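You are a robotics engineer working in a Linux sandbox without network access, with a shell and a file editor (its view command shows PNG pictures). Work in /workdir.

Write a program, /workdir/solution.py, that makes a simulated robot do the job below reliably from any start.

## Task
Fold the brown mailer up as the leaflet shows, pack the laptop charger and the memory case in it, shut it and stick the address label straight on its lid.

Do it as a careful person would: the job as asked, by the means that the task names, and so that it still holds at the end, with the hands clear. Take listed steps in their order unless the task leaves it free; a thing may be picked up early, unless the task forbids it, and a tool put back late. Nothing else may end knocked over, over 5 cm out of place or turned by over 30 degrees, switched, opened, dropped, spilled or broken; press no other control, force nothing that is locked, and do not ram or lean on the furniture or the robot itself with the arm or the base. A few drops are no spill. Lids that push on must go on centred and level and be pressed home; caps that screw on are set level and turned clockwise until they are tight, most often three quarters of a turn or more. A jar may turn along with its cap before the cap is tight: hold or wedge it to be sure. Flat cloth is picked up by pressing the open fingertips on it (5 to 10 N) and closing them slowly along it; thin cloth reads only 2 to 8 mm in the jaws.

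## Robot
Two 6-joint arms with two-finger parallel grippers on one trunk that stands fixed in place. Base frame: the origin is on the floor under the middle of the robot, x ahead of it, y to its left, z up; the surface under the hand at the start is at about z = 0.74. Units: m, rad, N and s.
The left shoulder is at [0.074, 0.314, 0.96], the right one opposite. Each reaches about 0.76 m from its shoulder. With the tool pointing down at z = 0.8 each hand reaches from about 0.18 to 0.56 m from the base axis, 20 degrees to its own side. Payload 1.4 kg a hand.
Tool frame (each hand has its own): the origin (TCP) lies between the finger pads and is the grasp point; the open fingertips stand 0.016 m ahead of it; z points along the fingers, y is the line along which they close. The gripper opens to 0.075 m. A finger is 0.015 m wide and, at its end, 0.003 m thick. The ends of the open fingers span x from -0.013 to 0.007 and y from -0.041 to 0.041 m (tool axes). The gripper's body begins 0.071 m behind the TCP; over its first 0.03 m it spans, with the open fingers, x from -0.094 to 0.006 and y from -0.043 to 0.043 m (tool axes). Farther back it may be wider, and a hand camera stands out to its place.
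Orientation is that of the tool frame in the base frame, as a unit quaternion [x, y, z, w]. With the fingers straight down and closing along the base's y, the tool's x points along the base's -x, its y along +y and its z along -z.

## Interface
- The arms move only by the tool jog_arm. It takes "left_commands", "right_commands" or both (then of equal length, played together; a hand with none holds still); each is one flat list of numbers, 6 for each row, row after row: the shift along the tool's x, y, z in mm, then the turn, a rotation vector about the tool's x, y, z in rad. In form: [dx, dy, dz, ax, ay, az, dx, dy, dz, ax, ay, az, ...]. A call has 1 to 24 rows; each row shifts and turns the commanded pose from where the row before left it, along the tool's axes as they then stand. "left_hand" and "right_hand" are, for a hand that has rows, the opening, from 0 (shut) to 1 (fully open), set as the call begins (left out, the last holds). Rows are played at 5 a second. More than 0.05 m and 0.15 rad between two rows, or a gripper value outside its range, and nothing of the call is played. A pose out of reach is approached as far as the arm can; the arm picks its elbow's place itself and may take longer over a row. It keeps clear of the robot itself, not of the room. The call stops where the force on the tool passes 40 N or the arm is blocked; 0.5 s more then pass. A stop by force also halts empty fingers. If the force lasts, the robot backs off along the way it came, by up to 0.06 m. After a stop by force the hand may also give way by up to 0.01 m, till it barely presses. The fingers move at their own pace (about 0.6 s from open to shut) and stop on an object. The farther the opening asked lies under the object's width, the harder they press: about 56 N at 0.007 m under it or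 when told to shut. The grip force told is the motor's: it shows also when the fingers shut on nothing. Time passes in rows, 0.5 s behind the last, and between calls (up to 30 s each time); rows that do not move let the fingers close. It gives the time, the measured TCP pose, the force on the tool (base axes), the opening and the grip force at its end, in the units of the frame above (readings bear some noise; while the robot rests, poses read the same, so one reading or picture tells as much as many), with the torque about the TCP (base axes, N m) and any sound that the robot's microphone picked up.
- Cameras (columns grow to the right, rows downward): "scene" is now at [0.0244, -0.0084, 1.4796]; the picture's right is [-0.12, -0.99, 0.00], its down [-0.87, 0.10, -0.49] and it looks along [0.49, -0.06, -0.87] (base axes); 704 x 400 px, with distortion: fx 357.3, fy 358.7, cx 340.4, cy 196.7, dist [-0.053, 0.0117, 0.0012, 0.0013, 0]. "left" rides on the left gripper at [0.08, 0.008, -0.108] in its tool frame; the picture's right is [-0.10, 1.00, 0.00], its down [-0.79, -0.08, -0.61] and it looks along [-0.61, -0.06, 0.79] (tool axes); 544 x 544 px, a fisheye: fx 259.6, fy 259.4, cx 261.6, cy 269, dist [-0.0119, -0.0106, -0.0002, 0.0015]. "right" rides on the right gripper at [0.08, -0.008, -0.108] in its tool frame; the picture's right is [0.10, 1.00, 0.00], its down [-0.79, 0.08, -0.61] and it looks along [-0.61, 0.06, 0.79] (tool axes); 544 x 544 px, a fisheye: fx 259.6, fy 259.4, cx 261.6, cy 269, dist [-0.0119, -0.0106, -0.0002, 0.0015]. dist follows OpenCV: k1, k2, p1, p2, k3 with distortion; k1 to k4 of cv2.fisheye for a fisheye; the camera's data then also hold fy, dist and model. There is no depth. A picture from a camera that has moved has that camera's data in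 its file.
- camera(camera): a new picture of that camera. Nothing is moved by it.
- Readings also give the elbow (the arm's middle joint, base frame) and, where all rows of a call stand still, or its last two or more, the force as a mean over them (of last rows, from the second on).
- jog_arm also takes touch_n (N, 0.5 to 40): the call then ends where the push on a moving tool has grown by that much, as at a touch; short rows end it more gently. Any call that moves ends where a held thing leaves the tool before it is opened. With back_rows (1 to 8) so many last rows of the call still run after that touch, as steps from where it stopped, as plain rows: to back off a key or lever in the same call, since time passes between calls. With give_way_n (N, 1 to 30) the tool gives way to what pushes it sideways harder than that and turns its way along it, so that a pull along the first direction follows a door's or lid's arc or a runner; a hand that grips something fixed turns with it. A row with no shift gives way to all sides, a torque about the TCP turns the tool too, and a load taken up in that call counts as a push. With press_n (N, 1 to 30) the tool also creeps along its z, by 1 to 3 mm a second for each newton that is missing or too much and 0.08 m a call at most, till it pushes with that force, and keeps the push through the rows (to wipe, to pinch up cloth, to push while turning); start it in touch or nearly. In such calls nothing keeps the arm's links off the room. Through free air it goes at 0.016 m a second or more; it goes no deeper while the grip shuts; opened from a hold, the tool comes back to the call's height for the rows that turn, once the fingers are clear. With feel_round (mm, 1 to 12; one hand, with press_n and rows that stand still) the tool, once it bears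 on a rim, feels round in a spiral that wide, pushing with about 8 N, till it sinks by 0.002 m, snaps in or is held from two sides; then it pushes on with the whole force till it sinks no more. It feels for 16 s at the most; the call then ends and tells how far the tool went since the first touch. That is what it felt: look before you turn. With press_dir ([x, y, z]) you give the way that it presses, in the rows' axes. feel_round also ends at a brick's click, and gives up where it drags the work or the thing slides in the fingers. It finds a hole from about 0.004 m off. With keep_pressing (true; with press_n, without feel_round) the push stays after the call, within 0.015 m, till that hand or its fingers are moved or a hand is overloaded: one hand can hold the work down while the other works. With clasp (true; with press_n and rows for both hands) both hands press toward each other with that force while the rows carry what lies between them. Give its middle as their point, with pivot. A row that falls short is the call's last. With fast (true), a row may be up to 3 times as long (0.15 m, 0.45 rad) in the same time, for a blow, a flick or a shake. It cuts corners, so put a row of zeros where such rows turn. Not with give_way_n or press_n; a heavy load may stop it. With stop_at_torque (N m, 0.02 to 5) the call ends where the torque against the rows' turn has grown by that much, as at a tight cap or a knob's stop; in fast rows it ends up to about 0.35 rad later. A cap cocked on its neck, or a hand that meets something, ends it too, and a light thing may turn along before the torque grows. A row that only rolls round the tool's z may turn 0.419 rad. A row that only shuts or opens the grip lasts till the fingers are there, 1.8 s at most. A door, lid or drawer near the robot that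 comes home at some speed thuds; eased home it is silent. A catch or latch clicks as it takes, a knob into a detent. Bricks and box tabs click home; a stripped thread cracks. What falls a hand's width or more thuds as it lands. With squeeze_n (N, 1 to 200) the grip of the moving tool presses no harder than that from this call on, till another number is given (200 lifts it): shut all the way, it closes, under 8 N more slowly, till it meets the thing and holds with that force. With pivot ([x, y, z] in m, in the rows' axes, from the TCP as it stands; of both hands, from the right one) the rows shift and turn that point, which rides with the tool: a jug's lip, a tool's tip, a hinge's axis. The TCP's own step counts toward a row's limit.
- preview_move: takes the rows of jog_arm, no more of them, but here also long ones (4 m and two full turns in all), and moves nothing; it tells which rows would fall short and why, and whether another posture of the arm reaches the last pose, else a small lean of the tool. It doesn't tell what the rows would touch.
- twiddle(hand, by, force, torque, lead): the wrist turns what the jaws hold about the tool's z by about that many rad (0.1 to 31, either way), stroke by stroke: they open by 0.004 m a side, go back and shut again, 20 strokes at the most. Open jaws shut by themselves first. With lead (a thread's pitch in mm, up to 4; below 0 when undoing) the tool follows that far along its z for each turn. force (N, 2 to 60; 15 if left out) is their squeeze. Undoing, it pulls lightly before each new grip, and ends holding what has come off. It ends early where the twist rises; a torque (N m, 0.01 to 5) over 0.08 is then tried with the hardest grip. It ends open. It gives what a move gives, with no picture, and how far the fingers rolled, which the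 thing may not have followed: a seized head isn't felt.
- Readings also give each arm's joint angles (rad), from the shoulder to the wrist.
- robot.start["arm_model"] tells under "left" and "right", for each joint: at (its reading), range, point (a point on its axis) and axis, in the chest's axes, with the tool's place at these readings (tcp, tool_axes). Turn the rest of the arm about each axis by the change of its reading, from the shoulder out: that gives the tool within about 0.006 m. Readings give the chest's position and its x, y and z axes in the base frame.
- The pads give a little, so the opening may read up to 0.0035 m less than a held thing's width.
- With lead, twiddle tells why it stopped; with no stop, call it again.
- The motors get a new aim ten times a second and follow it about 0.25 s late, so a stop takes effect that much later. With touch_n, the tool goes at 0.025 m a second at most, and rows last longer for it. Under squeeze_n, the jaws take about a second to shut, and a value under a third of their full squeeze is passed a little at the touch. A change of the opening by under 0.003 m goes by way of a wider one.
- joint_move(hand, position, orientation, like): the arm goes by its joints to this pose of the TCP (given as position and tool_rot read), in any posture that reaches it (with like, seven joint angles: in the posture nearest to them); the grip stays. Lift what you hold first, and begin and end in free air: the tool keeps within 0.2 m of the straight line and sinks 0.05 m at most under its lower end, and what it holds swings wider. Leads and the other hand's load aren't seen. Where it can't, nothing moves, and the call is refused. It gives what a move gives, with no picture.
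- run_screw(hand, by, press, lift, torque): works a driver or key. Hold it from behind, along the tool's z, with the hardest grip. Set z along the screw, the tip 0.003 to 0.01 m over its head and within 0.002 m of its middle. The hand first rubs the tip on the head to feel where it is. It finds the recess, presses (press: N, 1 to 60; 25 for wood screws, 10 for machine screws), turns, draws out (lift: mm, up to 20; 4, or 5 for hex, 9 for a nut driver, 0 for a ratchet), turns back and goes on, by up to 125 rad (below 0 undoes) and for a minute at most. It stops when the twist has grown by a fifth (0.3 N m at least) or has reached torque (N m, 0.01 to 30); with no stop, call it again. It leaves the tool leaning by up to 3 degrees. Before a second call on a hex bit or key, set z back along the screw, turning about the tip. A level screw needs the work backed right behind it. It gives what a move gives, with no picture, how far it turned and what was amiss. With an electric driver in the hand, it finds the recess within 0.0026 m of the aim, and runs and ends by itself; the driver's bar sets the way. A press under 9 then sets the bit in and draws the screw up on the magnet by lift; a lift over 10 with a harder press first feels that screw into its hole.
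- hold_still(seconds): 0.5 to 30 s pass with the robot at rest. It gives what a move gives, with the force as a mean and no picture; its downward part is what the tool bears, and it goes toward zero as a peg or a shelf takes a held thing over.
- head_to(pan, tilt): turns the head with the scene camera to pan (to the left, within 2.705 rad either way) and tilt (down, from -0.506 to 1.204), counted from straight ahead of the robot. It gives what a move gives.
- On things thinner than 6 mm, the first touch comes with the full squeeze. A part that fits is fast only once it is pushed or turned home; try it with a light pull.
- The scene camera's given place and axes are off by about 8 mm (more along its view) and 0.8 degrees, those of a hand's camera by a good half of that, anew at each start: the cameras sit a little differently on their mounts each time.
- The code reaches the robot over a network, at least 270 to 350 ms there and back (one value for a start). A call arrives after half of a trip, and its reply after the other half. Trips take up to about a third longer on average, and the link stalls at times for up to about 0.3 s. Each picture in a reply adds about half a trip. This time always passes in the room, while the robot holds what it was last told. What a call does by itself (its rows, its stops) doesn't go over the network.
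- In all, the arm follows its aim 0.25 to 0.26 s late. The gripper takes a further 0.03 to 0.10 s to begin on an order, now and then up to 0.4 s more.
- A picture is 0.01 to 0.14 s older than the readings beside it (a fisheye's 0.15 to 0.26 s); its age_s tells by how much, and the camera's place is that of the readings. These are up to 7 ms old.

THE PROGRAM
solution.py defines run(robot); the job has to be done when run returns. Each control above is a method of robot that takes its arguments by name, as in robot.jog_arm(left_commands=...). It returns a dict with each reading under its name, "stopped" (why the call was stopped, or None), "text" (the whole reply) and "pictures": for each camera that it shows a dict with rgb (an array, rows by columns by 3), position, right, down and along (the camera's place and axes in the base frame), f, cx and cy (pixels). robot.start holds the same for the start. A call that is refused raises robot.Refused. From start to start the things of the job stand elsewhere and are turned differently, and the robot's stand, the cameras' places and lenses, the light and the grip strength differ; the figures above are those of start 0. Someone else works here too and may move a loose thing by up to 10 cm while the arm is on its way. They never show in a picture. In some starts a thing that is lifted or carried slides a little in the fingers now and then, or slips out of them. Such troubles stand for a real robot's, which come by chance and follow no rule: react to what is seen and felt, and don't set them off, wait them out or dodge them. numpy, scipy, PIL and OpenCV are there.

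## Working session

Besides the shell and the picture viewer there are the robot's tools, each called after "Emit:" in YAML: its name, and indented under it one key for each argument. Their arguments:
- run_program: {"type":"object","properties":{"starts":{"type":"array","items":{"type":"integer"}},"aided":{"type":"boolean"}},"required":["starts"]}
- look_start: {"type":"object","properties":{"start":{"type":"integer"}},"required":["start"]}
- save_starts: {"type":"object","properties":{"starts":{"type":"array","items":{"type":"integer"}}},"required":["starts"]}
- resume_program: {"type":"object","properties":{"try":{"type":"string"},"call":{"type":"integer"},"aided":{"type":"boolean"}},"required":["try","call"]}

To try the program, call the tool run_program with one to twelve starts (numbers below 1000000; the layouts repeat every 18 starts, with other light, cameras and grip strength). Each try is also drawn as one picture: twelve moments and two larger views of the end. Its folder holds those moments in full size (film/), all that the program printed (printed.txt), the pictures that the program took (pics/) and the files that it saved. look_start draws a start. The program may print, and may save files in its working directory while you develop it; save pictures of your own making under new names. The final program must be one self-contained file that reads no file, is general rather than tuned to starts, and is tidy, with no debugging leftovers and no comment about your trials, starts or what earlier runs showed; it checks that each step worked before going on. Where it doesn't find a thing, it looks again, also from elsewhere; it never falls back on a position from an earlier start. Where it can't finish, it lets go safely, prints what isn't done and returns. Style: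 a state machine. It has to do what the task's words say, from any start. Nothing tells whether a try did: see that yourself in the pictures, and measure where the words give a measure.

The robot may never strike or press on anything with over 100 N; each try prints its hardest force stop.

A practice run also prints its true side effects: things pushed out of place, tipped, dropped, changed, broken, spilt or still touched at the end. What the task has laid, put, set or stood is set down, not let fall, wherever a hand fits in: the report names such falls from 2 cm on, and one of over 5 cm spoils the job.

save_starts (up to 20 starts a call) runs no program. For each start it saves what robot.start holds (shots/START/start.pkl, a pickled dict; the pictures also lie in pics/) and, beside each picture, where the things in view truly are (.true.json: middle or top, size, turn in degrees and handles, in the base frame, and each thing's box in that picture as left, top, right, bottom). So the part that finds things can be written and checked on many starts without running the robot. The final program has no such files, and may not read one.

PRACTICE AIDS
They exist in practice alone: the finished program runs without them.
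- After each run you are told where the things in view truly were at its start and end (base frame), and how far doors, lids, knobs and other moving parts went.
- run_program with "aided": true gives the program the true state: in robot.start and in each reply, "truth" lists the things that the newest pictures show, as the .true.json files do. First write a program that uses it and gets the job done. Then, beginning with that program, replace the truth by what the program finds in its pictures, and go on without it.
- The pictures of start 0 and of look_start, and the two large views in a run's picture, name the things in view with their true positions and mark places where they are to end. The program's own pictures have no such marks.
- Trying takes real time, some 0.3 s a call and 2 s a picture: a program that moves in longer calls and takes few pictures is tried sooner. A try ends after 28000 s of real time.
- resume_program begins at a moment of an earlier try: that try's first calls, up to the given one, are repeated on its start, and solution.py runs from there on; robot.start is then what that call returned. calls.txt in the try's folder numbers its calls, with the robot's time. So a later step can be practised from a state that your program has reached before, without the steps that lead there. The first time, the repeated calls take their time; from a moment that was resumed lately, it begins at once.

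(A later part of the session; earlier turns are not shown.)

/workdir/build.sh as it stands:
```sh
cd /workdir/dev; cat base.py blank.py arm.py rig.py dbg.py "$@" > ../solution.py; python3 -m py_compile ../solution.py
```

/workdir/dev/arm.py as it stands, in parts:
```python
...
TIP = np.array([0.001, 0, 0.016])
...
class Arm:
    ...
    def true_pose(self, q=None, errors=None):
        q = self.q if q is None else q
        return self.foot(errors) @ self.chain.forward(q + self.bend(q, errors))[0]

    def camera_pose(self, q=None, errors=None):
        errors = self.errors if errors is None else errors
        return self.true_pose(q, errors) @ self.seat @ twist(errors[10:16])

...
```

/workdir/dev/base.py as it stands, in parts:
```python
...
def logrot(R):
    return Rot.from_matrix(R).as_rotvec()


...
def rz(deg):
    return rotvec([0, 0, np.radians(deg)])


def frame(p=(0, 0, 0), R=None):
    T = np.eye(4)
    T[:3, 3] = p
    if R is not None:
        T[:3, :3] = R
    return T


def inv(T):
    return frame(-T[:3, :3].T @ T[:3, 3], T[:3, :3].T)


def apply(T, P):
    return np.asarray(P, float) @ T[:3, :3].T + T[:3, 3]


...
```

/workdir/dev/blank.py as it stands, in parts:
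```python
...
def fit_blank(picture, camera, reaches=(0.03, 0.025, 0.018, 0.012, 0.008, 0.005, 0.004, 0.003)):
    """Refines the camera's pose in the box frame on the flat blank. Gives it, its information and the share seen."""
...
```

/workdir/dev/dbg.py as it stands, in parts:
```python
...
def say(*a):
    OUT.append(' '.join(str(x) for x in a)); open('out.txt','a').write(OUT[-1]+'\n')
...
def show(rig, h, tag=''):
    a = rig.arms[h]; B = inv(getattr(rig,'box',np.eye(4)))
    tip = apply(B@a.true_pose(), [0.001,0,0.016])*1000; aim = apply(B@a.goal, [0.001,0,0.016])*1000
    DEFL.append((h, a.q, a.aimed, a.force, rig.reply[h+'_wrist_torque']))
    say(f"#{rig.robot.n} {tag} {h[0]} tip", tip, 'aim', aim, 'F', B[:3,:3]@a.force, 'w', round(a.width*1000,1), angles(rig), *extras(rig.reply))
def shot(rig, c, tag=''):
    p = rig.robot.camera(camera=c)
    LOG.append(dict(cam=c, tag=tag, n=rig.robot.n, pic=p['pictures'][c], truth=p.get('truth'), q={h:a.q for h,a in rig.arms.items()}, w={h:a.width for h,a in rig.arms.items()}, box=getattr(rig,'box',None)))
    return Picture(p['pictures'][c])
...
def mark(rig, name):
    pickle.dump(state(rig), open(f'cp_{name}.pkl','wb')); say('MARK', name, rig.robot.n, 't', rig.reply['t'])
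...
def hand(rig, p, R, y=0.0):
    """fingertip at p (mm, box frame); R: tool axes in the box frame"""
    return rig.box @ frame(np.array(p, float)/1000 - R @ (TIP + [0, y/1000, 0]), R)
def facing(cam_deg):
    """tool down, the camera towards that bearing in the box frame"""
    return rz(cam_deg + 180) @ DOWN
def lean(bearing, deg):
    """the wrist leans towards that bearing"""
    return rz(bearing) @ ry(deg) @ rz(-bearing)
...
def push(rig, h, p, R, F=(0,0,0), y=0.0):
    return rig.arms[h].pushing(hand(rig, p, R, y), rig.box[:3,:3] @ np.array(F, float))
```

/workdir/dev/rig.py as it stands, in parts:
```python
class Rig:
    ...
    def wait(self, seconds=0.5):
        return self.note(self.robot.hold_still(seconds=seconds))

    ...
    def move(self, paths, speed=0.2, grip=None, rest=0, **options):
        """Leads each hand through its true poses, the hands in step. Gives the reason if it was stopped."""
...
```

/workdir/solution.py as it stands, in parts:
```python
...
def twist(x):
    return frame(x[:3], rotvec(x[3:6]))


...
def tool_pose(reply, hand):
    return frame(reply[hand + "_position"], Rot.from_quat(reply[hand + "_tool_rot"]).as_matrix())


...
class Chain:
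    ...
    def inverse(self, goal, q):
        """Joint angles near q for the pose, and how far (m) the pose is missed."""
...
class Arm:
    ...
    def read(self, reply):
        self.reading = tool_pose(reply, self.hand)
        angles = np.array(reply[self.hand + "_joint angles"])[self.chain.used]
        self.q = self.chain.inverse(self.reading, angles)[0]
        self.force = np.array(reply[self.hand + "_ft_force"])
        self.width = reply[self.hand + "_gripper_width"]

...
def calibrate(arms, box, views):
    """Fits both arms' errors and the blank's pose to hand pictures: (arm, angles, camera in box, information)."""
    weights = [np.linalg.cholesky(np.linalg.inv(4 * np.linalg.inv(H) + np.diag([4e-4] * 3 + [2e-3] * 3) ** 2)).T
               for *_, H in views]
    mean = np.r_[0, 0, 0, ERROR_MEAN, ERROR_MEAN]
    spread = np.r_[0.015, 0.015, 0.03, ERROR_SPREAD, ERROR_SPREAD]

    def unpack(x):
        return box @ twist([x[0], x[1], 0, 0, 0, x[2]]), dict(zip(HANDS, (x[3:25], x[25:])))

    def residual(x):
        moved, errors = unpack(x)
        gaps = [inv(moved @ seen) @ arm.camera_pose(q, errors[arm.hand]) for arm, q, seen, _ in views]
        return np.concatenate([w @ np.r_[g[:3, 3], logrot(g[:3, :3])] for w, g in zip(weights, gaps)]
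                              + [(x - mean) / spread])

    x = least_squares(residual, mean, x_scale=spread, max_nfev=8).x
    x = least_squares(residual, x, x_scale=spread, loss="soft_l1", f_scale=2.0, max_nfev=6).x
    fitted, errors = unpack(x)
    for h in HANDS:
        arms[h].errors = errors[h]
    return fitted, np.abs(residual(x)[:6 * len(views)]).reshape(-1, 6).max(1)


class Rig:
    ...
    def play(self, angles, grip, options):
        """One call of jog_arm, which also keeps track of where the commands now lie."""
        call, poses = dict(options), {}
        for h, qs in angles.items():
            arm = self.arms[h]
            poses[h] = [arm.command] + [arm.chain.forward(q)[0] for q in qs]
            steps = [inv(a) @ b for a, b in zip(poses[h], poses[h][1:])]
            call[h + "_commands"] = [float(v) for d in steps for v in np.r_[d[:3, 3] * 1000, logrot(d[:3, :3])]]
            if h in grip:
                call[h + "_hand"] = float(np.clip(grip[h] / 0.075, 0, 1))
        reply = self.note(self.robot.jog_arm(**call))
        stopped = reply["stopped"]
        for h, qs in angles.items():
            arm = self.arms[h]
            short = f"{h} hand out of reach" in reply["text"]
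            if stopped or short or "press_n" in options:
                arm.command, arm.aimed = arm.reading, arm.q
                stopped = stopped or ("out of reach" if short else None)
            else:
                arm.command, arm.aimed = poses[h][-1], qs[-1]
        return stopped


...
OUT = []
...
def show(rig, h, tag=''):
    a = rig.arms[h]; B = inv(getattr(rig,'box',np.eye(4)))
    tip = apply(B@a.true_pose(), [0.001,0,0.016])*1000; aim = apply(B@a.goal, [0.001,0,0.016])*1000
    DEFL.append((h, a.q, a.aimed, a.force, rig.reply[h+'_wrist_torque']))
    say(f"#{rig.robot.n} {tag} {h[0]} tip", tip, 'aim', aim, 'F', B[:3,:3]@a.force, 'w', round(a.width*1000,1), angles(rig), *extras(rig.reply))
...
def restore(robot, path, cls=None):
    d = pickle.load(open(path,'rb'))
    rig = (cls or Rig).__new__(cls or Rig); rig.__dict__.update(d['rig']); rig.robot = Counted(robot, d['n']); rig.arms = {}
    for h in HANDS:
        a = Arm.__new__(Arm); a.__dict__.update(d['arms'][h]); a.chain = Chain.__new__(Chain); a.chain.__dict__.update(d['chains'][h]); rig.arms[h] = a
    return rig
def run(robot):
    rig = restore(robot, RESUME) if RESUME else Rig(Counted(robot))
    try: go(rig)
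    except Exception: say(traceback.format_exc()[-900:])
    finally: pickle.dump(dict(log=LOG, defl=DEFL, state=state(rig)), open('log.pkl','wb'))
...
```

View /workdir/start0/pics/000_scene.png

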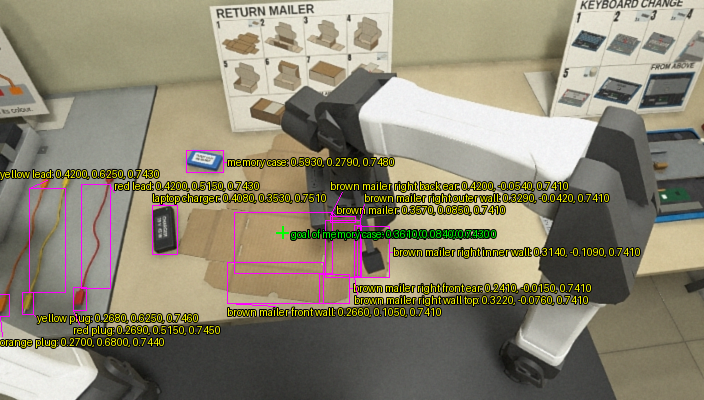

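```bash
cd /workdir; cat > dev/exp4.py <<'EOF'
RESUME = '/workdir/runs/007_start16/cp_hold.pkl'
def go(rig):
    L, R = 'left', 'right'
    RR = facing(-90)
    p0 = apply(inv(rig.box) @ rig.arms[R].true_pose(), TIP)*1000
    rig.move({R: [hand(rig, (p0[0],p0[1],30), RR), hand(rig, (170,0,30), RR), hand(rig, (170,0,3), RR)]})
    rig.move({R: [push(rig, R, (170,0,3), RR, (0,0,-20))]}, speed=0.08); show(rig, R, 'hold')
    RL = facing(180)
    X = -50
    rig.move({L: [hand(rig, (X,-135,60), RL), hand(rig, (X,-135,6), RL)]}, grip={L: 0})
    shot(rig, 'scene')
    rig.move({L: [push(rig, L, (X,-133,0.5), RL, (0,0,-3)), push(rig, L, (X,-127.5,0.5), RL, (0,5,-3))]}, speed=0.05); show(rig, L, 'edge')
    mark(rig, 'edge')
    def edge(deg, f):
        a = np.radians(deg); d = np.array([0,-np.cos(a),np.sin(a)])
        p = np.array([X,-61.5,1.4]) + 63*d + [0,-3,-1.5]
        return push(rig, L, p, RL, -f*d)
    def face(deg, r=50):
        a = np.radians(deg); d = np.array([0,-np.cos(a),np.sin(a)]); n = np.array([0,np.sin(a),np.cos(a)])
        return hand(rig, np.array([X,-61.5,1.4]) + r*d - 4.5*n, RL)
    for d in (10,20,30,45,60):
        rig.move({L: [edge(d-5, 5), edge(d, 5)]}, speed=0.06); show(rig, L, f'edge{d}')
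    rig.move({L: [face(70, 55)]}, speed=0.06); show(rig, L, f'face70')
    cur = 70
    for top in (90, 120, 150, 175):
        rig.move({L: [face(d) for d in np.linspace(cur, top, 5)]}, speed=0.1, rest=2); show(rig, L, f'top{top}')
        cur = top
        for back in (15, 35, 55):
            rig.move({L: [face(d) for d in np.linspace(cur, top-back, 3)]}, speed=0.1); show(rig, L, f'   back{top-back}')
            cur = top-back
        if top == 120:
            rig.wait(10); show(rig, L, 'later'); shot(rig, 'scene')
    rig.move({L: [face(90, 80)]}, speed=0.1); show(rig, L, 'off')
    rig.wait(10); show(rig, L, 'later')
    rig.wait(30); show(rig, L, 'later')
    shot(rig, 'scene')
EOF
./build.sh exp4.py 2>&1 || bash build.sh exp4.py
```

```text
bash: line 86: ./build.sh: Permission denied
```

Emit:
resume_program:
  try: "007_start16"
  call: 35
  aided: true

```text
start 16: the program ran to its end; ended at 157 s after 33 calls; force stops 0; side effects: return box right roll is still touched; return box right inner is still touched; picture: runs/010_start16/film.png
truly, at the start (base frame, m): brown mailer middle [0.334, -0.023, 0.741], turned -93.0 degrees; laptop charger middle [0.292, 0.352, 0.751], turned -82.0 degrees; brown mailer inside top [0.338, -0.023, 0.743], turned -93.0 degrees; memory case middle [0.493, 0.331, 0.748], turned -21.0 degrees; address label middle [0.476, -0.287, 0.815], turned -76.0 degrees; new keyboard middle [0.41, -0.565, 0.751], turned 0.0 degrees; retaining cap middle [0.431, -0.696, 0.767], turned -90.0 degrees; brown mailer left inner wall middle [0.345, 0.176, 0.741], turned to 0.0 degrees (shut 90.0, open 0.0); brown mailer left front ear middle [0.249, 0.104, 0.741], turned to -0.0 degrees (shut 90.0, open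 0.0); brown mailer left wall top middle [0.343, 0.142, 0.741], turned to 0.0 degrees (shut 90.0, open 0.0); brown mailer left outer wall middle [0.341, 0.107, 0.741], turned to 0.0 degrees (shut 90.0, open 0.0); label feeder middle [0.501, -0.281, 0.777], turned -76.0 degrees; steel bracket middle [0.475, -0.707, 0.765], turned -90.0 degrees; retaining cap middle [0.519, -0.696, 0.767], turned -90.0 degrees; brown mailer right inner wall middle [0.323, -0.222, 0.741], turned to 0.0 degrees (shut 90.0, open 0.0); brown mailer left back ear middle [0.432, 0.094, 0.741], turned to 0.0 degrees (shut 90.0, open 0.0)
truly, at the end (base frame, m): brown mailer middle [0.333, -0.023, 0.742], turned -93.0 degrees; laptop charger middle [0.292, 0.352, 0.751], turned -82.0 degrees; brown mailer inside top [0.337, -0.023, 0.743], turned -93.0 degrees; memory case middle [0.493, 0.331, 0.748], turned -21.0 degrees; address label middle [0.476, -0.287, 0.815], turned -76.0 degrees; brown mailer right wall top middle [0.324, -0.188, 0.741], turned to -0.4 degrees (shut 90.0, open 0.0); brown mailer right inner wall middle [0.322, -0.222, 0.741], turned to 0.5 degrees (shut 90.0, open 0.0); brown mailer right outer wall middle [0.326, -0.153, 0.741], turned to -0.0 degrees (shut 90.0, open 0.0); brown mailer right back ear middle [0.418, -0.15, 0.742], turned to -0.0 degrees (shut 90.0, open 0.0); brown mailer right front ear middle [0.235, -0.14, 0.742], turned to -0.0 degrees (shut 90.0, open 0.0); brown mailer front wall middle [0.24, -0.018, 0.742], turned to 0.0 degrees (shut 90.0, open 0.0); brown mailer left front ear middle [0.248, 0.104, 0.742], turned to 0.0 degrees (shut 90.0, open 0.0); brown mailer left outer wall middle [0.34, 0.107, 0.742], turned to 0.0 degrees (shut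 90.0, open 0.0); brown mailer left wall top middle [0.342, 0.141, 0.742], turned to -0.0 degrees (shut 90.0, open 0.0); brown mailer left inner wall middle [0.344, 0.176, 0.742], turned to 0.0 degrees (shut 90.0, open 0.0); brown mailer back wall middle [0.426, -0.028, 0.742], turned to -0.0 degrees (shut 90.0, open 0.0)
truly, parts that move: brown mailer left inner wall turns from 90 (shut) to 0 (open) degrees: 0 at the start, 0 to 0 on the way, 0 at the end; brown mailer left front ear turns from 90 (shut) to 0 (open) degrees: -0 at the start, -0 to -0 on the way, 0 at the end; brown mailer left wall top turns from 90 (shut) to 0 (open) degrees: 0 at the start, 0 to 0 on the way, -0 at the end; brown mailer left outer wall turns from 90 (shut) to 0 (open) degrees: 0 at the start, 0 to 0 on the way, 0 at the end; brown mailer right inner wall turns from 90 (shut) to 0 (open) degrees: 0 at the start, 0 to 0.5 on the way, 0.5 at the end; brown mailer left back ear turns from 90 (shut) to 0 (open) degrees: 0 at the start, 0 to 0 on the way, 0 at the end; brown mailer right wall top turns from 90 (shut) to 0 (open) degrees: 0 at the start, -0.4 to 0 on the way, -0.4 at the end; brown mailer right outer wall turns from 90 (shut) to 0 (open) degrees: 0 at the start, -0.1 to 0 on the way, -0 at the end
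```

```bash
cd /workdir; d=$(ls -d runs/* | tail -1); echo $d; cat $d/out.txt
```

```text
runs/010_start16
#37 hold r tip [170.    0.2   2.2] aim [184.  -16.3 -19.7] F [-1.9  2.2 16.4] w 0.0  |333,-23,742,-93,0
#40 edge l tip [ -49.  -133.8   33.1] aim [ -49.  -133.8   33.1] F [-0.2  0.2  0.2] w 0.0  |333,-23,742,-93,0 left hand out of reach, approached as far as the arm can: row 1 (row 1: the arm would meet the robot's body; short by 0.008 m and 0.0 rad)
MARK edge 40 t 68.1
#41 edge10 l tip [ -44.6 -125.2   28.3] aim [ -49.4 -105.6   14.9] F [-1.4 -5.6 10.4] w 0.0  |333,-23,742,-93,0
#42 edge20 l tip [ -53.3 -109.6   23.6] aim [ -50.2 -104.6   23.9] F [-3.4 -2.7 -0.1] w 0.0  |333,-23,742,-93,0
#43 edge30 l tip [ -52.4 -105.9   29.5] aim [ -50.9 -102.3   32.2] F [ 0.5 -0.2 -1.1] w 0.0  |333,-23,742,-93,0
#44 edge45 l tip [-54.8 -99.3  39.4] aim [-51.8 -96.7  42.5] F [-1.6 -1.6  0.3] w 0.0  |333,-23,742,-93,0
#45 edge60 l tip [-53.2 -89.6  48.8] aim [-52.4 -89.   49.8] F [ 0.3 -0.6  1.8] w 0.0  |333,-23,742,-93,0
#46 face70 l tip [-50.  -86.4  51.2] aim [-50.  -84.5  51.5] F [-3.6 -3.2  0.3] w 0.0  |333,-23,742,-93,0
#47 top90 l tip [-50.7 -68.1  51. ] aim [-50.  -66.   51.4] F [-1.4 -0.4  0.5] w 0.0  |333,-23,742,-93,0
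#48    back75 l tip [-52.4 -79.6  46. ] aim [-50.  -78.8  48.5] F [ 3.2  1.5 -0.7] w 0.0  |333,-23,742,-93,0
#49    back55 l tip [-52.  -94.1  37.1] aim [-50.  -93.9  39.8] F [0.2 1.2 0.6] w 0.0  |333,-23,742,-93,0
#50    back35 l tip [ -50.1 -105.6   26.8] aim [ -50.  -105.    26.4] F [-0.1  1.9  0.7] w 0.0  |333,-23,742,-93,0
#51 top120 l tip [-50.3 -40.4  45.7] aim [-50.  -40.4  47. ] F [-0.  -0.9  0.7] w 0.0  |333,-23,742,-93,0
#52    back105 l tip [-51.7 -53.3  48. ] aim [-50.  -52.9  50.9] F [ 1.6  2.  -0.1] w 0.0  |333,-23,742,-93,0
#53    back85 l tip [-52.6 -72.2  48.2] aim [-50.  -70.3  50.8] F [ 1.8  1.5 -0.2] w 0.0  |333,-23,742,-93,0
#54    back65 l tip [-52.5 -86.9  42.7] aim [-50.  -86.7  44.8] F [ 2.1  2.8 -0.4] w 0.0  |333,-23,742,-93,0
#55 later l tip [-52.6 -87.2  42.7] aim [-50.  -86.7  44.8] F [ 1.8  1.1 -0.7] w 0.0  |333,-23,742,-93,0
#57 top150 l tip [-50.2 -23.2  30. ] aim [-50.  -20.5  30.3] F [-0.2 -1.3  0. ] w 0.0  |333,-23,742,-93,0
#58    back135 l tip [-51.7 -30.2  37.3] aim [-50.  -29.3  39.9] F [ 1.7  1.7 -0.3] w 0.0  |333,-23,742,-93,0
#59    back115 l tip [-50.8 -43.8  46.3] aim [-50.  -44.4  48.6] F [ 1.4  2.4 -0.9] w 0.0  |333,-23,742,-93,0
#60    back95 l tip [-50.7 -60.8  50.7] aim [-50.  -61.6  51.6] F [ 2.8  1.6 -1. ] w 0.0  |333,-23,742,-93,0
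#61 top175 l tip [-49.5 -13.6   9.9] aim [-50.  -12.1  10.2] F [-0.8 -0.6 -0.1] w 0.0  |333,-23,742,-93,0
#62    back160 l tip [-50.  -15.5  19.1] aim [-50.  -16.1  22.7] F [ 0.8  0.2 -0.6] w 0.0  |333,-23,742,-93,0
#63    back140 l tip [-50.2 -24.5  33.7] aim [-50.  -26.1  37. ] F [ 2.4  1.3 -1.5] w 0.0  |333,-23,742,-93,0
#64    back120 l tip [-50.3 -38.5  46.1] aim [-50.  -40.4  47. ] F [ 1.9  3.  -1.5] w 0.0  |333,-23,742,-93,0
#65 off l tip [-50.  -65.2  78.4] aim [-50.  -66.   81.4] F [-0.5 -0.  -1.1] w 0.0  |333,-23,742,-93,0
#66 later l tip [-50.  -65.1  78.3] aim [-50.  -66.   81.4] F [ 0.2  0.9 -0.9] w 0.0  |333,-23,742,-93,0
#67 later l tip [-49.7 -65.3  78.7] aim [-50.  -66.   81.4] F [ 0.   0.9 -0.4] w 0.0  |333,-23,742,-93,0
```

```bash
cd /workdir; chmod +x build.sh; cat >> dev/dbg.py <<'EOF'
def relocate(rig, h):
    pic = shot(rig, h, 'loc'); cam = rig.arms[h].camera_pose()
    T, H, q = fit_blank(pic, inv(rig.box) @ cam)
    B = cam @ inv(T)
    new = frame([B[0,3], B[1,3], rig.box[2,3]], rz(np.degrees(np.arctan2(B[1,0], B[0,0]))))
    say('relocate', round(q,2), (inv(rig.box) @ new)[:3,3]*1000, round(np.degrees(logrot((inv(rig.box) @ new)[:3,:3]))[2],2), 'z', round((B[2,3]-rig.box[2,3])*1000,1))
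    rig.box = new
EOF
cat > dev/exp4.py <<'EOF'
RESUME = '/workdir/runs/007_start16/cp_hold.pkl'
def go(rig):
    L, R = 'left', 'right'
    RR = facing(-90)
    p0 = apply(inv(rig.box) @ rig.arms[R].true_pose(), TIP)*1000
    rig.move({R: [hand(rig, (p0[0],p0[1],30), RR), hand(rig, (140,0,30), RR), hand(rig, (140,0,3), RR)], L: [hand(rig, (-140,0,60), RR), hand(rig, (-140,0,30), RR), hand(rig, (-140,0,3), RR)]}, grip={L:0})
    rig.move({R: [push(rig, R, (140,0,3), RR, (0,0,-6))], L: [push(rig, L, (-140,0,3), RR, (0,0,-6))]}, speed=0.08); show(rig, R, 'hold'); show(rig, L, 'hold')
    rig.move({R: [push(rig, R, (140,55,3), RR, (0,2,-6))], L: [push(rig, L, (-140,55,3), RR, (0,2,-6))]}, speed=0.08); show(rig, R, 'drag'); show(rig, L, 'drag')
    rig.move({R: [push(rig, R, (140,50,3), RR, (0,0,-20))], L: [hand(rig, (-140,50,20), RR), hand(rig, (-60,0,80), RR)]}, speed=0.1, rest=1); show(rig, R, 'hold')
    rig.box = rig.box @ frame([0,0.04,0])
    relocate(rig, L)
    RL = facing(180)
    X = -50
    rig.move({L: [hand(rig, (X,-135,60), RL), hand(rig, (X,-135,6), RL)]}, grip={L: 0})
    shot(rig, 'scene')
    rig.move({L: [push(rig, L, (X,-133,0.5), RL, (0,0,-3)), push(rig, L, (X,-127.5,0.5), RL, (0,5,-3))]}, speed=0.05); show(rig, L, 'edge')
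    mark(rig, 'edge')
    def edge(deg, f):
        a = np.radians(deg); d = np.array([0,-np.cos(a),np.sin(a)])
        p = np.array([X,-61.5,1.4]) + 63*d + [0,-3,-1.5]
        return push(rig, L, p, RL, -f*d)
    def face(deg, r=50):
        a = np.radians(deg); d = np.array([0,-np.cos(a),np.sin(a)]); n = np.array([0,np.sin(a),np.cos(a)])
        return hand(rig, np.array([X,-61.5,1.4]) + r*d - 4.5*n, RL)
    for d in (10,20,30,45,60):
        rig.move({L: [edge(d-5, 5), edge(d, 5)]}, speed=0.06); show(rig, L, f'edge{d}')
    rig.move({L: [face(70, 55)]}, speed=0.06); show(rig, L, f'face70')
    cur = 70
    for top in (90, 120, 150, 175):
        rig.move({L: [face(d) for d in np.linspace(cur, top, 5)]}, speed=0.1, rest=2); show(rig, L, f'top{top}')
        cur = top
        for back in (25, 55):
            rig.move({L: [face(d) for d in np.linspace(cur, top-back, 3)]}, speed=0.1); show(rig, L, f'   back{top-back}')
            cur = top-back
        if top == 120:
            rig.wait(10); show(rig, L, 'later'); shot(rig, 'scene')
    rig.move({L: [face(90, 80)]}, speed=0.1); show(rig, L, 'off')
    rig.wait(10); show(rig, L, 'later')
    rig.wait(30); show(rig, L, 'later')
    shot(rig, 'scene')
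EOF
./build.sh exp4.py; sed -i 's/say(f"#{rig.robot.n} {tag} {h\[0\]} tip", tip, .aim., aim, /say(f"#{rig.robot.n} {tag} {h[0]}", tip, /' dev/dbg.py; grep -n 'def show' -A5 dev/dbg.py | tail -2;  ./build.sh exp4.py
```

```text
34-    say(f"#{rig.robot.n} {tag} {h[0]}", tip, 'F', B[:3,:3]@a.force, 'w', round(a.width*1000,1), angles(rig), *extras(rig.reply))
35-def shot(rig, c, tag=''):
```

Emit:
resume_program:
  try: "007_start16"
  call: 35
  aided: true

```text
start 16: the program ran to its end; ended at 157 s after 32 calls; force stops 0; side effects: return box right side is still touched; picture: runs/011_start16/film.png
truly, at the start (base frame, m): brown mailer middle [0.334, -0.023, 0.741], turned -93.0 degrees; laptop charger middle [0.292, 0.352, 0.751], turned -82.0 degrees; brown mailer inside top [0.338, -0.023, 0.743], turned -93.0 degrees; memory case middle [0.493, 0.331, 0.748], turned -21.0 degrees; address label middle [0.476, -0.287, 0.815], turned -76.0 degrees; new keyboard middle [0.41, -0.565, 0.751], turned 0.0 degrees; retaining cap middle [0.431, -0.696, 0.767], turned -90.0 degrees; brown mailer left inner wall middle [0.345, 0.176, 0.741], turned to 0.0 degrees (shut 90.0, open 0.0); brown mailer left front ear middle [0.249, 0.104, 0.741], turned to -0.0 degrees (shut 90.0, open 0.0); brown mailer left wall top middle [0.343, 0.142, 0.741], turned to 0.0 degrees (shut 90.0, open 0.0); brown mailer left outer wall middle [0.341, 0.107, 0.741], turned to 0.0 degrees (shut 90.0, open 0.0); label feeder middle [0.501, -0.281, 0.777], turned -76.0 degrees; steel bracket middle [0.475, -0.707, 0.765], turned -90.0 degrees; retaining cap middle [0.519, -0.696, 0.767], turned -90.0 degrees; brown mailer right inner wall middle [0.323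, -0.222, 0.741], turned to 0.0 degrees (shut 90.0, open 0.0); brown mailer left back ear middle [0.432, 0.094, 0.741], turned to 0.0 degrees (shut 90.0, open 0.0)
truly, at the end (base frame, m): brown mailer middle [0.369, -0.023, 0.741], turned -94.0 degrees; laptop charger middle [0.292, 0.352, 0.751], turned -82.0 degrees; brown mailer inside top [0.373, -0.023, 0.743], turned -94.0 degrees; memory case middle [0.493, 0.331, 0.748], turned -21.0 degrees; address label middle [0.476, -0.287, 0.815], turned -76.0 degrees; brown mailer right outer wall middle [0.359, -0.153, 0.741], turned to -0.1 degrees (shut 90.0, open 0.0); brown mailer right wall top middle [0.357, -0.187, 0.741], turned to 0.8 degrees (shut 90.0, open 0.0); brown mailer right inner wall middle [0.354, -0.222, 0.742], turned to -0.0 degrees (shut 90.0, open 0.0); brown mailer right back ear middle [0.451, -0.152, 0.742], turned to 0.5 degrees (shut 90.0, open 0.0); brown mailer front wall middle [0.276, -0.016, 0.742], turned to 0.5 degrees (shut 90.0, open 0.0); brown mailer right front ear middle [0.268, -0.138, 0.742], turned to 0.5 degrees (shut 90.0, open 0.0); brown mailer left front ear middle [0.286, 0.106, 0.742], turned to -0.0 degrees (shut 90.0, open 0.0); brown mailer left outer wall middle [0.378, 0.107, 0.742], turned to 0.0 degrees (shut 90.0, open 0.0); brown mailer back wall middle [0.462, -0.03, 0.741], turned to 0.0 degrees (shut 90.0, open 0.0); brown mailer left wall top middle [0.381, 0.141, 0.742], turned to 0.1 degrees (shut 90.0, open 0.0); label feeder middle [0.501, -0.281, 0.777], turned -76.0 degrees
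truly, parts that move: brown mailer left inner wall turns from 90 (shut) to 0 (open) degrees: 0 at the start, 0 to 0.1 on the way, 0.1 at the end; brown mailer left front ear turns from 90 (shut) to 0 (open) degrees: -0 at the start, -0 to -0 on the way, -0 at the end; brown mailer left wall top turns from 90 (shut) to 0 (open) degrees: 0 at the start, 0 to 0.4 on the way, 0.1 at the end; brown mailer left outer wall turns from 90 (shut) to 0 (open) degrees: 0 at the start, 0 to 0.1 on the way, 0 at the end; brown mailer right inner wall turns from 90 (shut) to 0 (open) degrees: 0 at the start, 0 to 0 on the way, -0 at the end; brown mailer left back ear turns from 90 (shut) to 0 (open) degrees: 0 at the start, 0 to 0 on the way, 0 at the end; brown mailer right wall top turns from 90 (shut) to 0 (open) degrees: 0 at the start, 0 to 0.8 on the way, 0.8 at the end; brown mailer right outer wall turns from 90 (shut) to 0 (open) degrees: 0 at the start, -0.1 to 6.9 on the way, -0.1 at the end
```

```bash
cd /workdir; d=$(ls -d runs/* | tail -1); echo $d; cat $d/out.txt
```

```text
runs/011_start16
#37 hold r [142.5  -3.2   2.8] F [-0.2 -0.1  4.1] w 0.0  |333,-23,741,-93,0
#37 hold l [-140.4    1.     3. ] F [-0.9 -1.   5.8] w 0.0  |333,-23,741,-93,0
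#38 drag r [144.9  44.    3.6] F [-0.3  0.5  3.2] w 0.0  |364,-24,742,-92,0
#38 drag l [-143.7   39.5    3.1] F [-0.4 -3.9  5.2] w 0.0  |364,-24,742,-92,0
#39 hold r [144.5  42.8   2.3] F [-0.5  0.9 16.7] w 0.0  |364,-24,742,-92,0
relocate 0.79 [  0.6 -10.1   0. ] 0.69 z -0.1
#43 edge l [ -52.9 -122.4    1.5] F [-2.4 -4.1 -0.4] w 0.0  |365,-24,742,-93,0
MARK edge 43 t 73.9
#44 edge10 l [ -52.9 -121.8    8. ] F [ 3.  -1.  -2.6] w 0.0 F=2 rbe=2 ro=2 |366,-24,744,-93,2
#45 edge20 l [ -53.5 -120.7   17. ] F [-0.2 -3.5 -2.1] w 0.0 F=4 rbe=4 rfe=4 ro=4 |366,-24,749,-93,4
#46 edge30 l [ -54.  -119.    25.5] F [ 0.2 -2.4 -2. ] w 0.0 F=5 rbe=6 rfe=6 ro=7 |368,-24,753,-94,7
#47 edge45 l [-52.4 -99.1  40. ] F [ 1.2  0.2 -2.9] w 0.0  |369,-23,742,-94,0
#48 edge60 l [-51.4 -90.2  49. ] F [-1.7 -1.1  0.5] w 0.0  |369,-23,742,-94,0
#49 face70 l [-48.9 -85.4  51.1] F [-3.4 -4.  -0.5] w 0.0  |369,-23,742,-94,0
#50 top90 l [-48.6 -67.1  51.7] F [-1.3 -1.3  0.4] w 0.0  |369,-23,742,-94,0
#51    back65 l [-51.4 -85.8  43.4] F [1.7 1.3 0. ] w 0.0  |369,-23,741,-94,0
#52    back35 l [ -49.8 -104.    27.2] F [1.9 2.4 0.3] w 0.0  |369,-23,741,-94,0
#53 top120 l [-51.  -39.8  46.3] F [ 0.5 -1.3  0.1] w 0.0  |369,-23,741,-94,0
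#54    back95 l [-51.3 -59.8  49.7] F [ 2.5  2.5 -1.2] w 0.0  |369,-23,741,-94,0
#55    back65 l [-50.7 -85.4  43.5] F [ 2.6  1.8 -1.7] w 0.0  |369,-23,741,-94,0
#56 later l [-50.9 -85.5  43.6] F [ 2.1  1.  -0.4] w 0.0  |369,-23,741,-94,0
#58 top150 l [-49.4 -20.7  31.5] F [-1.9 -1.   0.4] w 0.0  |369,-23,741,-94,0
#59    back125 l [-50.4 -32.6  42.3] F [ 4.2  3.8 -1.6] w 0.0  |369,-23,741,-94,0
#60    back95 l [-50.5 -59.9  48.4] F [ 1.6  1.8 -1.3] w 0.0  |369,-23,741,-94,0
#61 top175 l [-50.1 -13.4  14. ] F [-0.4 -1.   0.7] w 0.0  |369,-23,741,-94,0
#62    back150 l [-49.1 -18.4  28.9] F [ 2.   1.6 -1.2] w 0.0  |369,-23,741,-94,0
#63    back120 l [-50.6 -37.7  45.1] F [ 1.9  1.  -1.1] w 0.0  |369,-23,741,-94,0
#64 off l [-49.  -64.9  79.6] F [ 2.5  2.4 -0.1] w 0.0  |369,-23,741,-94,0
#65 later l [-49.1 -64.9  79.5] F [ 0.5  0.9 -0.1] w 0.0  |369,-23,741,-94,0
#66 later l [-49.1 -65.3  79.6] F [ 0.6  0.2 -0.1] w 0.0  |369,-23,741,-94,0
```

```bash
cd /workdir; cat > dev/exp4.py <<'EOF'
RESUME = '/workdir/runs/011_start16/cp_edge.pkl'
def go(rig):
    L, R = 'left', 'right'
    RR = lean(0, 20) @ facing(0); RL = lean(180, 20) @ facing(180)
    X = -60
    rig.move({L: [hand(rig, (X,-135,30), facing(180)), hand(rig, (X,-135,30), RL)], R: [hand(rig, (144,2,30), facing(-90)), hand(rig, (70,25,30), RR)]})
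    rig.move({R: [hand(rig, (70,25,3), RR), push(rig, R, (70,25,3), RR, (0,0,-25))]}, speed=0.1); show(rig, R, 'hold')
    rig.move({L: [hand(rig, (X,-135,3), RL), push(rig, L, (X,-133,0), RL, (0,0,-6)), push(rig, L, (X,-127.5,0), RL, (0,9,-6))]}, speed=0.06); show(rig, L, 'edge')
    mark(rig, 'edge')
    def edge(deg, f):
        a = np.radians(deg); d = np.array([0,-np.cos(a),np.sin(a)])
        p = np.array([X,-61.5,1.4]) + 63*d + [0,-3,-1.5]
        return push(rig, L, p, RL, -f*d+[0,0,1])
    def face(deg, r=50):
        a = np.radians(deg); d = np.array([0,-np.cos(a),np.sin(a)]); n = np.array([0,np.sin(a),np.cos(a)])
        return hand(rig, np.array([X,-61.5,1.4]) + r*d - 4.5*n, RL)
    for d in (5,10,20,30,45,60):
        rig.move({L: [edge(d-3, 9), edge(d, 9-d/15)]}, speed=0.06); show(rig, L, f'edge{d}')
    rig.move({L: [face(70, 55)]}, speed=0.06); show(rig, L, f'face70')
    cur = 70
    for top in (90, 120, 150, 175):
        rig.move({L: [face(d) for d in np.linspace(cur, top, 5)]}, speed=0.1, rest=2); show(rig, L, f'top{top}')
        cur = top
        for back in (25, 55):
            rig.move({L: [face(d) for d in np.linspace(cur, top-back, 3)]}, speed=0.1); show(rig, L, f'   back{top-back}')
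            cur = top-back
        if top == 120:
            rig.wait(10); show(rig, L, 'later'); shot(rig, 'scene')
    rig.move({L: [face(90, 80)]}, speed=0.1); show(rig, L, 'off')
    rig.wait(10); show(rig, L, 'later')
    rig.wait(30); show(rig, L, 'later')
    shot(rig, 'scene')
EOF
./build.sh exp4.py
```

```text
(no output)
```

Emit:
resume_program:
  try: "011_start16"
  call: 43
  aided: true

```text
start 16: the program ran to its end; ended at 167 s after 28 calls; force stops 0; side effects: return box is still touched; picture: runs/012_start16/film.png
truly, at the start (base frame, m): brown mailer middle [0.334, -0.023, 0.741], turned -93.0 degrees; laptop charger middle [0.292, 0.352, 0.751], turned -82.0 degrees; brown mailer inside top [0.338, -0.023, 0.743], turned -93.0 degrees; memory case middle [0.493, 0.331, 0.748], turned -21.0 degrees; address label middle [0.476, -0.287, 0.815], turned -76.0 degrees; new keyboard middle [0.41, -0.565, 0.751], turned 0.0 degrees; retaining cap middle [0.431, -0.696, 0.767], turned -90.0 degrees; brown mailer left inner wall middle [0.345, 0.176, 0.741], turned to 0.0 degrees (shut 90.0, open 0.0); brown mailer left front ear middle [0.249, 0.104, 0.741], turned to -0.0 degrees (shut 90.0, open 0.0); brown mailer left wall top middle [0.343, 0.142, 0.741], turned to 0.0 degrees (shut 90.0, open 0.0); brown mailer left outer wall middle [0.341, 0.107, 0.741], turned to 0.0 degrees (shut 90.0, open 0.0); label feeder middle [0.501, -0.281, 0.777], turned -76.0 degrees; steel bracket middle [0.475, -0.707, 0.765], turned -90.0 degrees; retaining cap middle [0.519, -0.696, 0.767], turned -90.0 degrees; brown mailer right inner wall middle [0.323, -0.222, 0.741], turned to 0.0 degrees (shut 90.0, open 0.0); brown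 mailer left back ear middle [0.432, 0.094, 0.741], turned to 0.0 degrees (shut 90.0, open 0.0)
truly, at the end (base frame, m): brown mailer middle [0.37, -0.023, 0.741], turned -96.0 degrees; laptop charger middle [0.292, 0.352, 0.751], turned -82.0 degrees; brown mailer inside top [0.373, -0.023, 0.743], turned -96.0 degrees; memory case middle [0.493, 0.331, 0.748], turned -21.0 degrees; address label middle [0.476, -0.287, 0.815], turned -76.0 degrees; brown mailer right outer wall middle [0.356, -0.152, 0.742], turned to 0.1 degrees (shut 90.0, open 0.0); brown mailer right back ear middle [0.448, -0.154, 0.742], turned to 0.1 degrees (shut 90.0, open 0.0); brown mailer right wall top middle [0.352, -0.187, 0.742], turned to 0.6 degrees (shut 90.0, open 0.0); brown mailer back wall middle [0.462, -0.033, 0.741], turned to 0.0 degrees (shut 90.0, open 0.0); brown mailer front wall middle [0.277, -0.013, 0.742], turned to 1.2 degrees (shut 90.0, open 0.0); brown mailer left front ear middle [0.291, 0.109, 0.742], turned to 0.0 degrees (shut 90.0, open 0.0); brown mailer right front ear middle [0.265, -0.135, 0.742], turned to 0.0 degrees (shut 90.0, open 0.0); brown mailer right inner wall middle [0.349, -0.221, 0.742], turned to -0.0 degrees (shut 90.0, open 0.0); brown mailer left outer wall middle [0.383, 0.107, 0.742], turned to 0.1 degrees (shut 90.0, open 0.0); brown mailer left wall top middle [0.387, 0.141, 0.742], turned to 0.3 degrees (shut 90.0, open 0.0); brown mailer right lid wing middle [0.542, -0.152, 0.742], turned to 0.0 degrees (shut 90.0, open 0.0)
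truly, parts that move: brown mailer left inner wall turns from 90 (shut) to 0 (open) degrees: 0 at the start, 0 to 0.1 on the way, 0 at the end; brown mailer left front ear turns from 90 (shut) to 0 (open) degrees: -0 at the start, -0 to -0 on the way, 0 at the end; brown mailer left wall top turns from 90 (shut) to 0 (open) degrees: 0 at the start, 0 to 0.4 on the way, 0.3 at the end; brown mailer left outer wall turns from 90 (shut) to 0 (open) degrees: 0 at the start, 0 to 0.3 on the way, 0.1 at the end; brown mailer right inner wall turns from 90 (shut) to 0 (open) degrees: 0 at the start, 0 to 0 on the way, -0 at the end; brown mailer left back ear turns from 90 (shut) to 0 (open) degrees: 0 at the start, 0 to 0 on the way, 0 at the end; brown mailer right wall top turns from 90 (shut) to 0 (open) degrees: 0 at the start, 0 to 0.6 on the way, 0.6 at the end; brown mailer right outer wall turns from 90 (shut) to 0 (open) degrees: 0 at the start, -0.1 to 0.1 on the way, 0.1 at the end
```

```bash
cd /workdir; d=$(ls -d runs/* | tail -1); echo $d; cat $d/out.txt
```

```text
runs/012_start16
#45 hold r [73.6 25.   2.7] F [ 0.4 -2.8 24.4] w 0.0  |364,-25,741,-93,0
#46 edge l [ -68.2 -118.5    2.2] F [-1.5 -6.3  1.4] w 0.0  |367,-24,741,-95,0
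MARK edge 46 t 82.7
#47 edge5 l [ -70.4 -115.6    5.5] F [-2.7 -5.3 -0.9] w 0.0 F=4 |369,-23,741,-96,0
#48 edge10 l [-58.8 -90.6  20.1] F [-0.8 -0.7 -0.5] w 0.0  |369,-23,741,-96,0
#49 edge20 l [-60.9 -92.3  26.8] F [-0.3 -1.1 -1.3] w 0.0  |369,-23,741,-96,0
#50 edge30 l [-62.6 -94.5  34.4] F [-1.4 -1.1  0.3] w 0.0  |369,-23,741,-96,0
#51 edge45 l [-65.7 -94.8  42. ] F [ 0.9  0.1 -1.1] w 0.0  |369,-23,741,-96,0
#52 edge60 l [-66.1 -90.3  50.1] F [ 0.3 -0.1 -0.4] w 0.0  |369,-23,741,-96,0
#53 face70 l [-60.1 -85.7  52.6] F [ 0.1 -0.5  0.5] w 0.0  |369,-23,741,-96,0
#54 top90 l [-59.3 -65.8  52.9] F [-0.7 -1.2 -0.4] w 0.0  |369,-23,741,-96,0
#55    back65 l [-60.1 -87.5  44. ] F [ 0.6  1.3 -0.8] w 0.0  |369,-23,741,-96,0
#56    back35 l [ -58.7 -101.9   28.1] F [ 3.4  2.8 -1.1] w 0.0  |369,-23,741,-96,0
#57 top120 l [-60.  -40.8  45.8] F [-0.3 -1.3 -0.2] w 0.0  |369,-23,741,-96,0
#58    back95 l [-59.7 -61.   52.3] F [ 1.2  2.8 -2.5] w 0.0  |369,-23,741,-96,0
#59    back65 l [-59.2 -86.5  43.2] F [ 2.3  4.2 -1.9] w 0.0  |369,-23,741,-96,0
#60 later l [-59.5 -86.7  42.9] F [ 0.2  1.3 -0.1] w 0.0  |369,-23,741,-96,0
#62 top150 l [-61.  -21.6  29.4] F [-1.1 -1.4  0. ] w 0.0  |369,-23,741,-96,0
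#63    back125 l [-60.1 -35.9  43.1] F [ 1.5  1.5 -3.3] w 0.0  |369,-23,741,-96,0
#64    back95 l [-60.3 -61.8  50.7] F [ 2.3  3.4 -0.1] w 0.0  |369,-23,741,-96,0
#65 top175 l [-61.2 -15.4  11.7] F [-0.9 -1.  -0.1] w 0.0  |369,-23,741,-96,0
#66    back150 l [-60.7 -19.1  29.1] F [ 0.5  1.4 -1.5] w 0.0  |369,-23,741,-96,0
#67    back120 l [-59.6 -39.1  45.5] F [1.3 2.1 0. ] w 0.0  |369,-23,741,-96,0
#68 off l [-59.  -65.5  79.3] F [2.3 2.6 0.3] w 0.0  |369,-23,741,-96,0
#69 later l [-59.1 -65.7  79.1] F [0.5 0.5 0.1] w 0.0  |369,-23,741,-96,0
#70 later l [-59.6 -66.   78.8] F [ 0.9  0.  -1.1] w 0.0  |370,-23,741,-96,0
```

```bash
cd /workdir; cat > tmp/dry.py <<'EOF'
"""kinematic dry run of solution.py from its checkpoint: reports unreachable poses"""
import sys, os, pickle, numpy as np
sys.path.insert(0,'/workdir'); os.makedirs('/tmp/dry',exist_ok=True); os.chdir('/tmp/dry')
if os.path.exists('out.txt'): os.remove('out.txt')
import solution as S
from scipy.spatial.transform import Rotation as Rot
class Refused(Exception): pass
class Fake:
    Refused = Refused
    def __init__(s):
        s.start = pickle.load(open('/workdir/shots/16/start.pkl','rb')); s.t=0
        rig = S.restore(s, S.RESUME); s.arms = rig.arms
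        s.q = {h:a.aimed for h,a in rig.arms.items()}; s.cmd = {h:a.command for h,a in rig.arms.items()}; s.w={h:a.width for h,a in rig.arms.items()}
    def reply(s):
        r = dict(stopped=None, text='', t=s.t, pictures=s.start['pictures'])
        for h,a in s.arms.items():
            q7=np.zeros(7); q7[a.chain.used]=s.q[h]
            r.update({h+'_position':s.cmd[h][:3,3], h+'_tool_rot':Rot.from_matrix(s.cmd[h][:3,:3]).as_quat(), h+'_joint angles':q7, h+'_ft_force':[0,0,0], h+'_wrist_torque':[0,0,0], h+'_gripper_width':s.w[h], h+'_gripper_force':0})
        return r
    def jog_arm(s, **k):
        n=0
        for h,a in s.arms.items():
            rows = np.array(k.get(h+'_commands',[])).reshape(-1,6); n=max(n,len(rows))
            for r in rows:
                s.cmd[h] = s.cmd[h] @ S.twist(np.r_[r[:3]/1000, r[3:]]); s.q[h]=a.chain.inverse(s.cmd[h], s.q[h])[0]
            if h+'_hand' in k: s.w[h]=k[h+'_hand']*0.075
        s.t += n/5+0.9
        return s.reply()
    def hold_still(s, seconds): s.t+=seconds; return s.reply()
    def head_to(s, **k): return s.reply()
    def camera(s, camera): return dict(pictures=s.start['pictures'])
S.relocate = lambda *a: None
f=Fake(); S.run(f); print('\n'.join(S.OUT[-int(sys.argv[1]) if len(sys.argv)>1 else -2:]), 't', f.t)
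EOF
cat > dev/exp4.py <<'EOF'
RESUME = '/workdir/runs/011_start16/cp_edge.pkl'
def go(rig):
    L, R = 'left', 'right'
    X = -40; R0 = facing(180)
    sy = np.sign((R0 @ [0,1,0])[1])      # tool y that points to the lid
    rig.move({L: [hand(rig, (X,-135,30), R0), hand(rig, (X,-95,60), R0)]}, grip={L:0.075}, rest=1)
    relocate(rig, L)
    def pin(roll, yb, w, F):
        return push(rig, L, (X, yb, 2.8), lean(90, roll) @ R0, F, sy*w/2)
    rig.move({L: [hand(rig, (X,-56,12), lean(90,-3) @ R0, sy*37.5), pin(-3, -56, 75, (0,0,-15))]}, speed=0.08); show(rig, L, 'down')
    rig.move({L: [pin(-3, -57, 66, (0,0,-15))]}, grip={L:0.066}, rest=1); show(rig, L, 'pinch'); say(rig.reply['left_gripper_force'])
    for roll in (5, 12, 20, 30):
        rig.move({L: [pin(roll, -57, 66, (0,0,-15))]}, speed=0.05, grip={L:0.066-roll/20000}); show(rig, L, f'roll{roll}'); say(rig.reply['left_gripper_force'])
    shot(rig, L)
    rig.move({L: [pin(30, -57, 66, (0,0,-15))]}, grip={L:0.075}, rest=1); show(rig, L, 'open')
    rig.move({L: [hand(rig, (X,-70,50), lean(90,15) @ R0, sy*37.5), hand(rig, (X,-70,70), R0, sy*37.5)]}); show(rig, L, 'up')
    shot(rig, 'scene'); rig.wait(5); show(rig, L, 'later')
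    mark(rig, 'nick')
EOF
./build.sh exp4.py; python3 tmp/dry.py
```

```text
#55 later l [ -40.  -107.5   70. ] F [0. 0. 0.] w 75.0  
MARK nick 55 t 19.1 t 19.1
```

Emit:
resume_program:
  try: "011_start16"
  call: 43
  aided: true

```text
start 16: the program ran to its end; ended at 96 s after 13 calls; force stops 0; side effects: return box right side is still touched; picture: runs/013_start16/film.png
truly, at the start (base frame, m): brown mailer middle [0.334, -0.023, 0.741], turned -93.0 degrees; laptop charger middle [0.292, 0.352, 0.751], turned -82.0 degrees; brown mailer inside top [0.338, -0.023, 0.743], turned -93.0 degrees; memory case middle [0.493, 0.331, 0.748], turned -21.0 degrees; address label middle [0.476, -0.287, 0.815], turned -76.0 degrees; new keyboard middle [0.41, -0.565, 0.751], turned 0.0 degrees; retaining cap middle [0.431, -0.696, 0.767], turned -90.0 degrees; brown mailer left inner wall middle [0.345, 0.176, 0.741], turned to 0.0 degrees (shut 90.0, open 0.0); brown mailer left front ear middle [0.249, 0.104, 0.741], turned to -0.0 degrees (shut 90.0, open 0.0); brown mailer left wall top middle [0.343, 0.142, 0.741], turned to 0.0 degrees (shut 90.0, open 0.0); brown mailer left outer wall middle [0.341, 0.107, 0.741], turned to 0.0 degrees (shut 90.0, open 0.0); label feeder middle [0.501, -0.281, 0.777], turned -76.0 degrees; steel bracket middle [0.475, -0.707, 0.765], turned -90.0 degrees; retaining cap middle [0.519, -0.696, 0.767], turned -90.0 degrees; brown mailer right inner wall middle [0.323, -0.222, 0.741], turned to 0.0 degrees (shut 90.0, open 0.0); brown mailer left back ear middle [0.432, 0.094, 0.741], turned to 0.0 degrees (shut 90.0, open 0.0)
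truly, at the end (base frame, m): brown mailer middle [0.372, -0.023, 0.741], turned -95.0 degrees; brown mailer inside top [0.376, -0.024, 0.743], turned -95.0 degrees; memory case middle [0.493, 0.331, 0.748], turned -21.0 degrees; address label middle [0.476, -0.287, 0.815], turned -76.0 degrees; brown mailer right outer wall middle [0.36, -0.153, 0.741], turned to -0.1 degrees (shut 90.0, open 0.0); brown mailer right wall top middle [0.357, -0.187, 0.741], turned to 0.7 degrees (shut 90.0, open 0.0); brown mailer right inner wall middle [0.353, -0.221, 0.742], turned to -0.0 degrees (shut 90.0, open 0.0); brown mailer right back ear middle [0.452, -0.154, 0.742], turned to 0.6 degrees (shut 90.0, open 0.0); brown mailer front wall middle [0.28, -0.014, 0.742], turned to 0.1 degrees (shut 90.0, open 0.0); brown mailer right front ear middle [0.269, -0.136, 0.742], turned to 0.4 degrees (shut 90.0, open 0.0); brown mailer left front ear middle [0.293, 0.107, 0.742], turned to 0.0 degrees (shut 90.0, open 0.0); brown mailer left outer wall middle [0.385, 0.106, 0.742], turned to 0.3 degrees (shut 90.0, open 0.0); brown mailer back wall middle [0.465, -0.032, 0.741], turned to 0.0 degrees (shut 90.0, open 0.0); label feeder middle [0.501, -0.281, 0.777], turned -76.0 degrees; brown mailer right lid wing middle [0.546, -0.151, 0.742], turned to 0.5 degrees (shut 90.0, open 0.0); brown mailer left wall top middle [0.388, 0.141, 0.742], turned to 0.3 degrees (shut 90.0, open 0.0)
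truly, parts that move: brown mailer left inner wall turns from 90 (shut) to 0 (open) degrees: 0 at the start, 0 to 0 on the way, 0 at the end; brown mailer left front ear turns from 90 (shut) to 0 (open) degrees: -0 at the start, -0 to -0 on the way, 0 at the end; brown mailer left wall top turns from 90 (shut) to 0 (open) degrees: 0 at the start, 0 to 0.4 on the way, 0.3 at the end; brown mailer left outer wall turns from 90 (shut) to 0 (open) degrees: 0 at the start, -0.1 to 0.3 on the way, 0.3 at the end; brown mailer right inner wall turns from 90 (shut) to 0 (open) degrees: 0 at the start, 0 to 0 on the way, -0 at the end; brown mailer left back ear turns from 90 (shut) to 0 (open) degrees: 0 at the start, 0 to 0 on the way, 0 at the end; brown mailer right outer wall turns from 90 (shut) to 0 (open) degrees: -0 at the start, -0.1 to -0 on the way, -0.1 at the end; brown mailer right wall top turns from 90 (shut) to 0 (open) degrees: 0.6 at the start, 0.6 to 0.7 on the way, 0.7 at the end
```

```bash
cd /workdir; d=$(ls -d runs/* | tail -1); echo $d; cat $d/out.txt
```

```text
runs/013_start16
relocate 0.74 [-3.3  9.8  0. ] -3.01 z 0.9
#46 down l [-39.7 -99.8   1.7] F [ 1.8 -0.2 14. ] w 74.8  |373,-23,741,-96,0
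#47 pinch l [-40.  -97.5   1.5] F [ 0.6 -1.2 13.9] w 66.3  |372,-23,741,-95,0
2.7
#48 roll5 l [-40.  -96.9   5.9] F [-1.  -2.7 12. ] w 65.6  |372,-23,741,-95,0
0.0
#49 roll12 l [-39.9 -95.8  10.4] F [-0.3 -2.7 12.2] w 65.6  |372,-23,741,-95,0
0.0
#50 roll20 l [-39.7 -93.7  14.9] F [ 0.5 -3.  12. ] w 65.6  |372,-23,741,-95,0
0.0
#51 roll30 l [-40.2 -90.6  19.4] F [ 1.4 -0.1 12.2] w 63.6  |372,-23,741,-95,0
0.0
#53 open l [-40.2 -94.2  22.7] F [ 2.2  0.1 12.9] w 74.1  |372,-23,741,-95,0
#54 up l [ -39.4 -107.1   68.4] F [ 3.7  2.3 -0.4] w 74.5  |372,-23,741,-95,0
#56 later l [ -39.7 -107.4   68.2] F [0.8 0.9 0.4] w 74.5  |372,-23,741,-95,0
MARK nick 56 t 95.6
```

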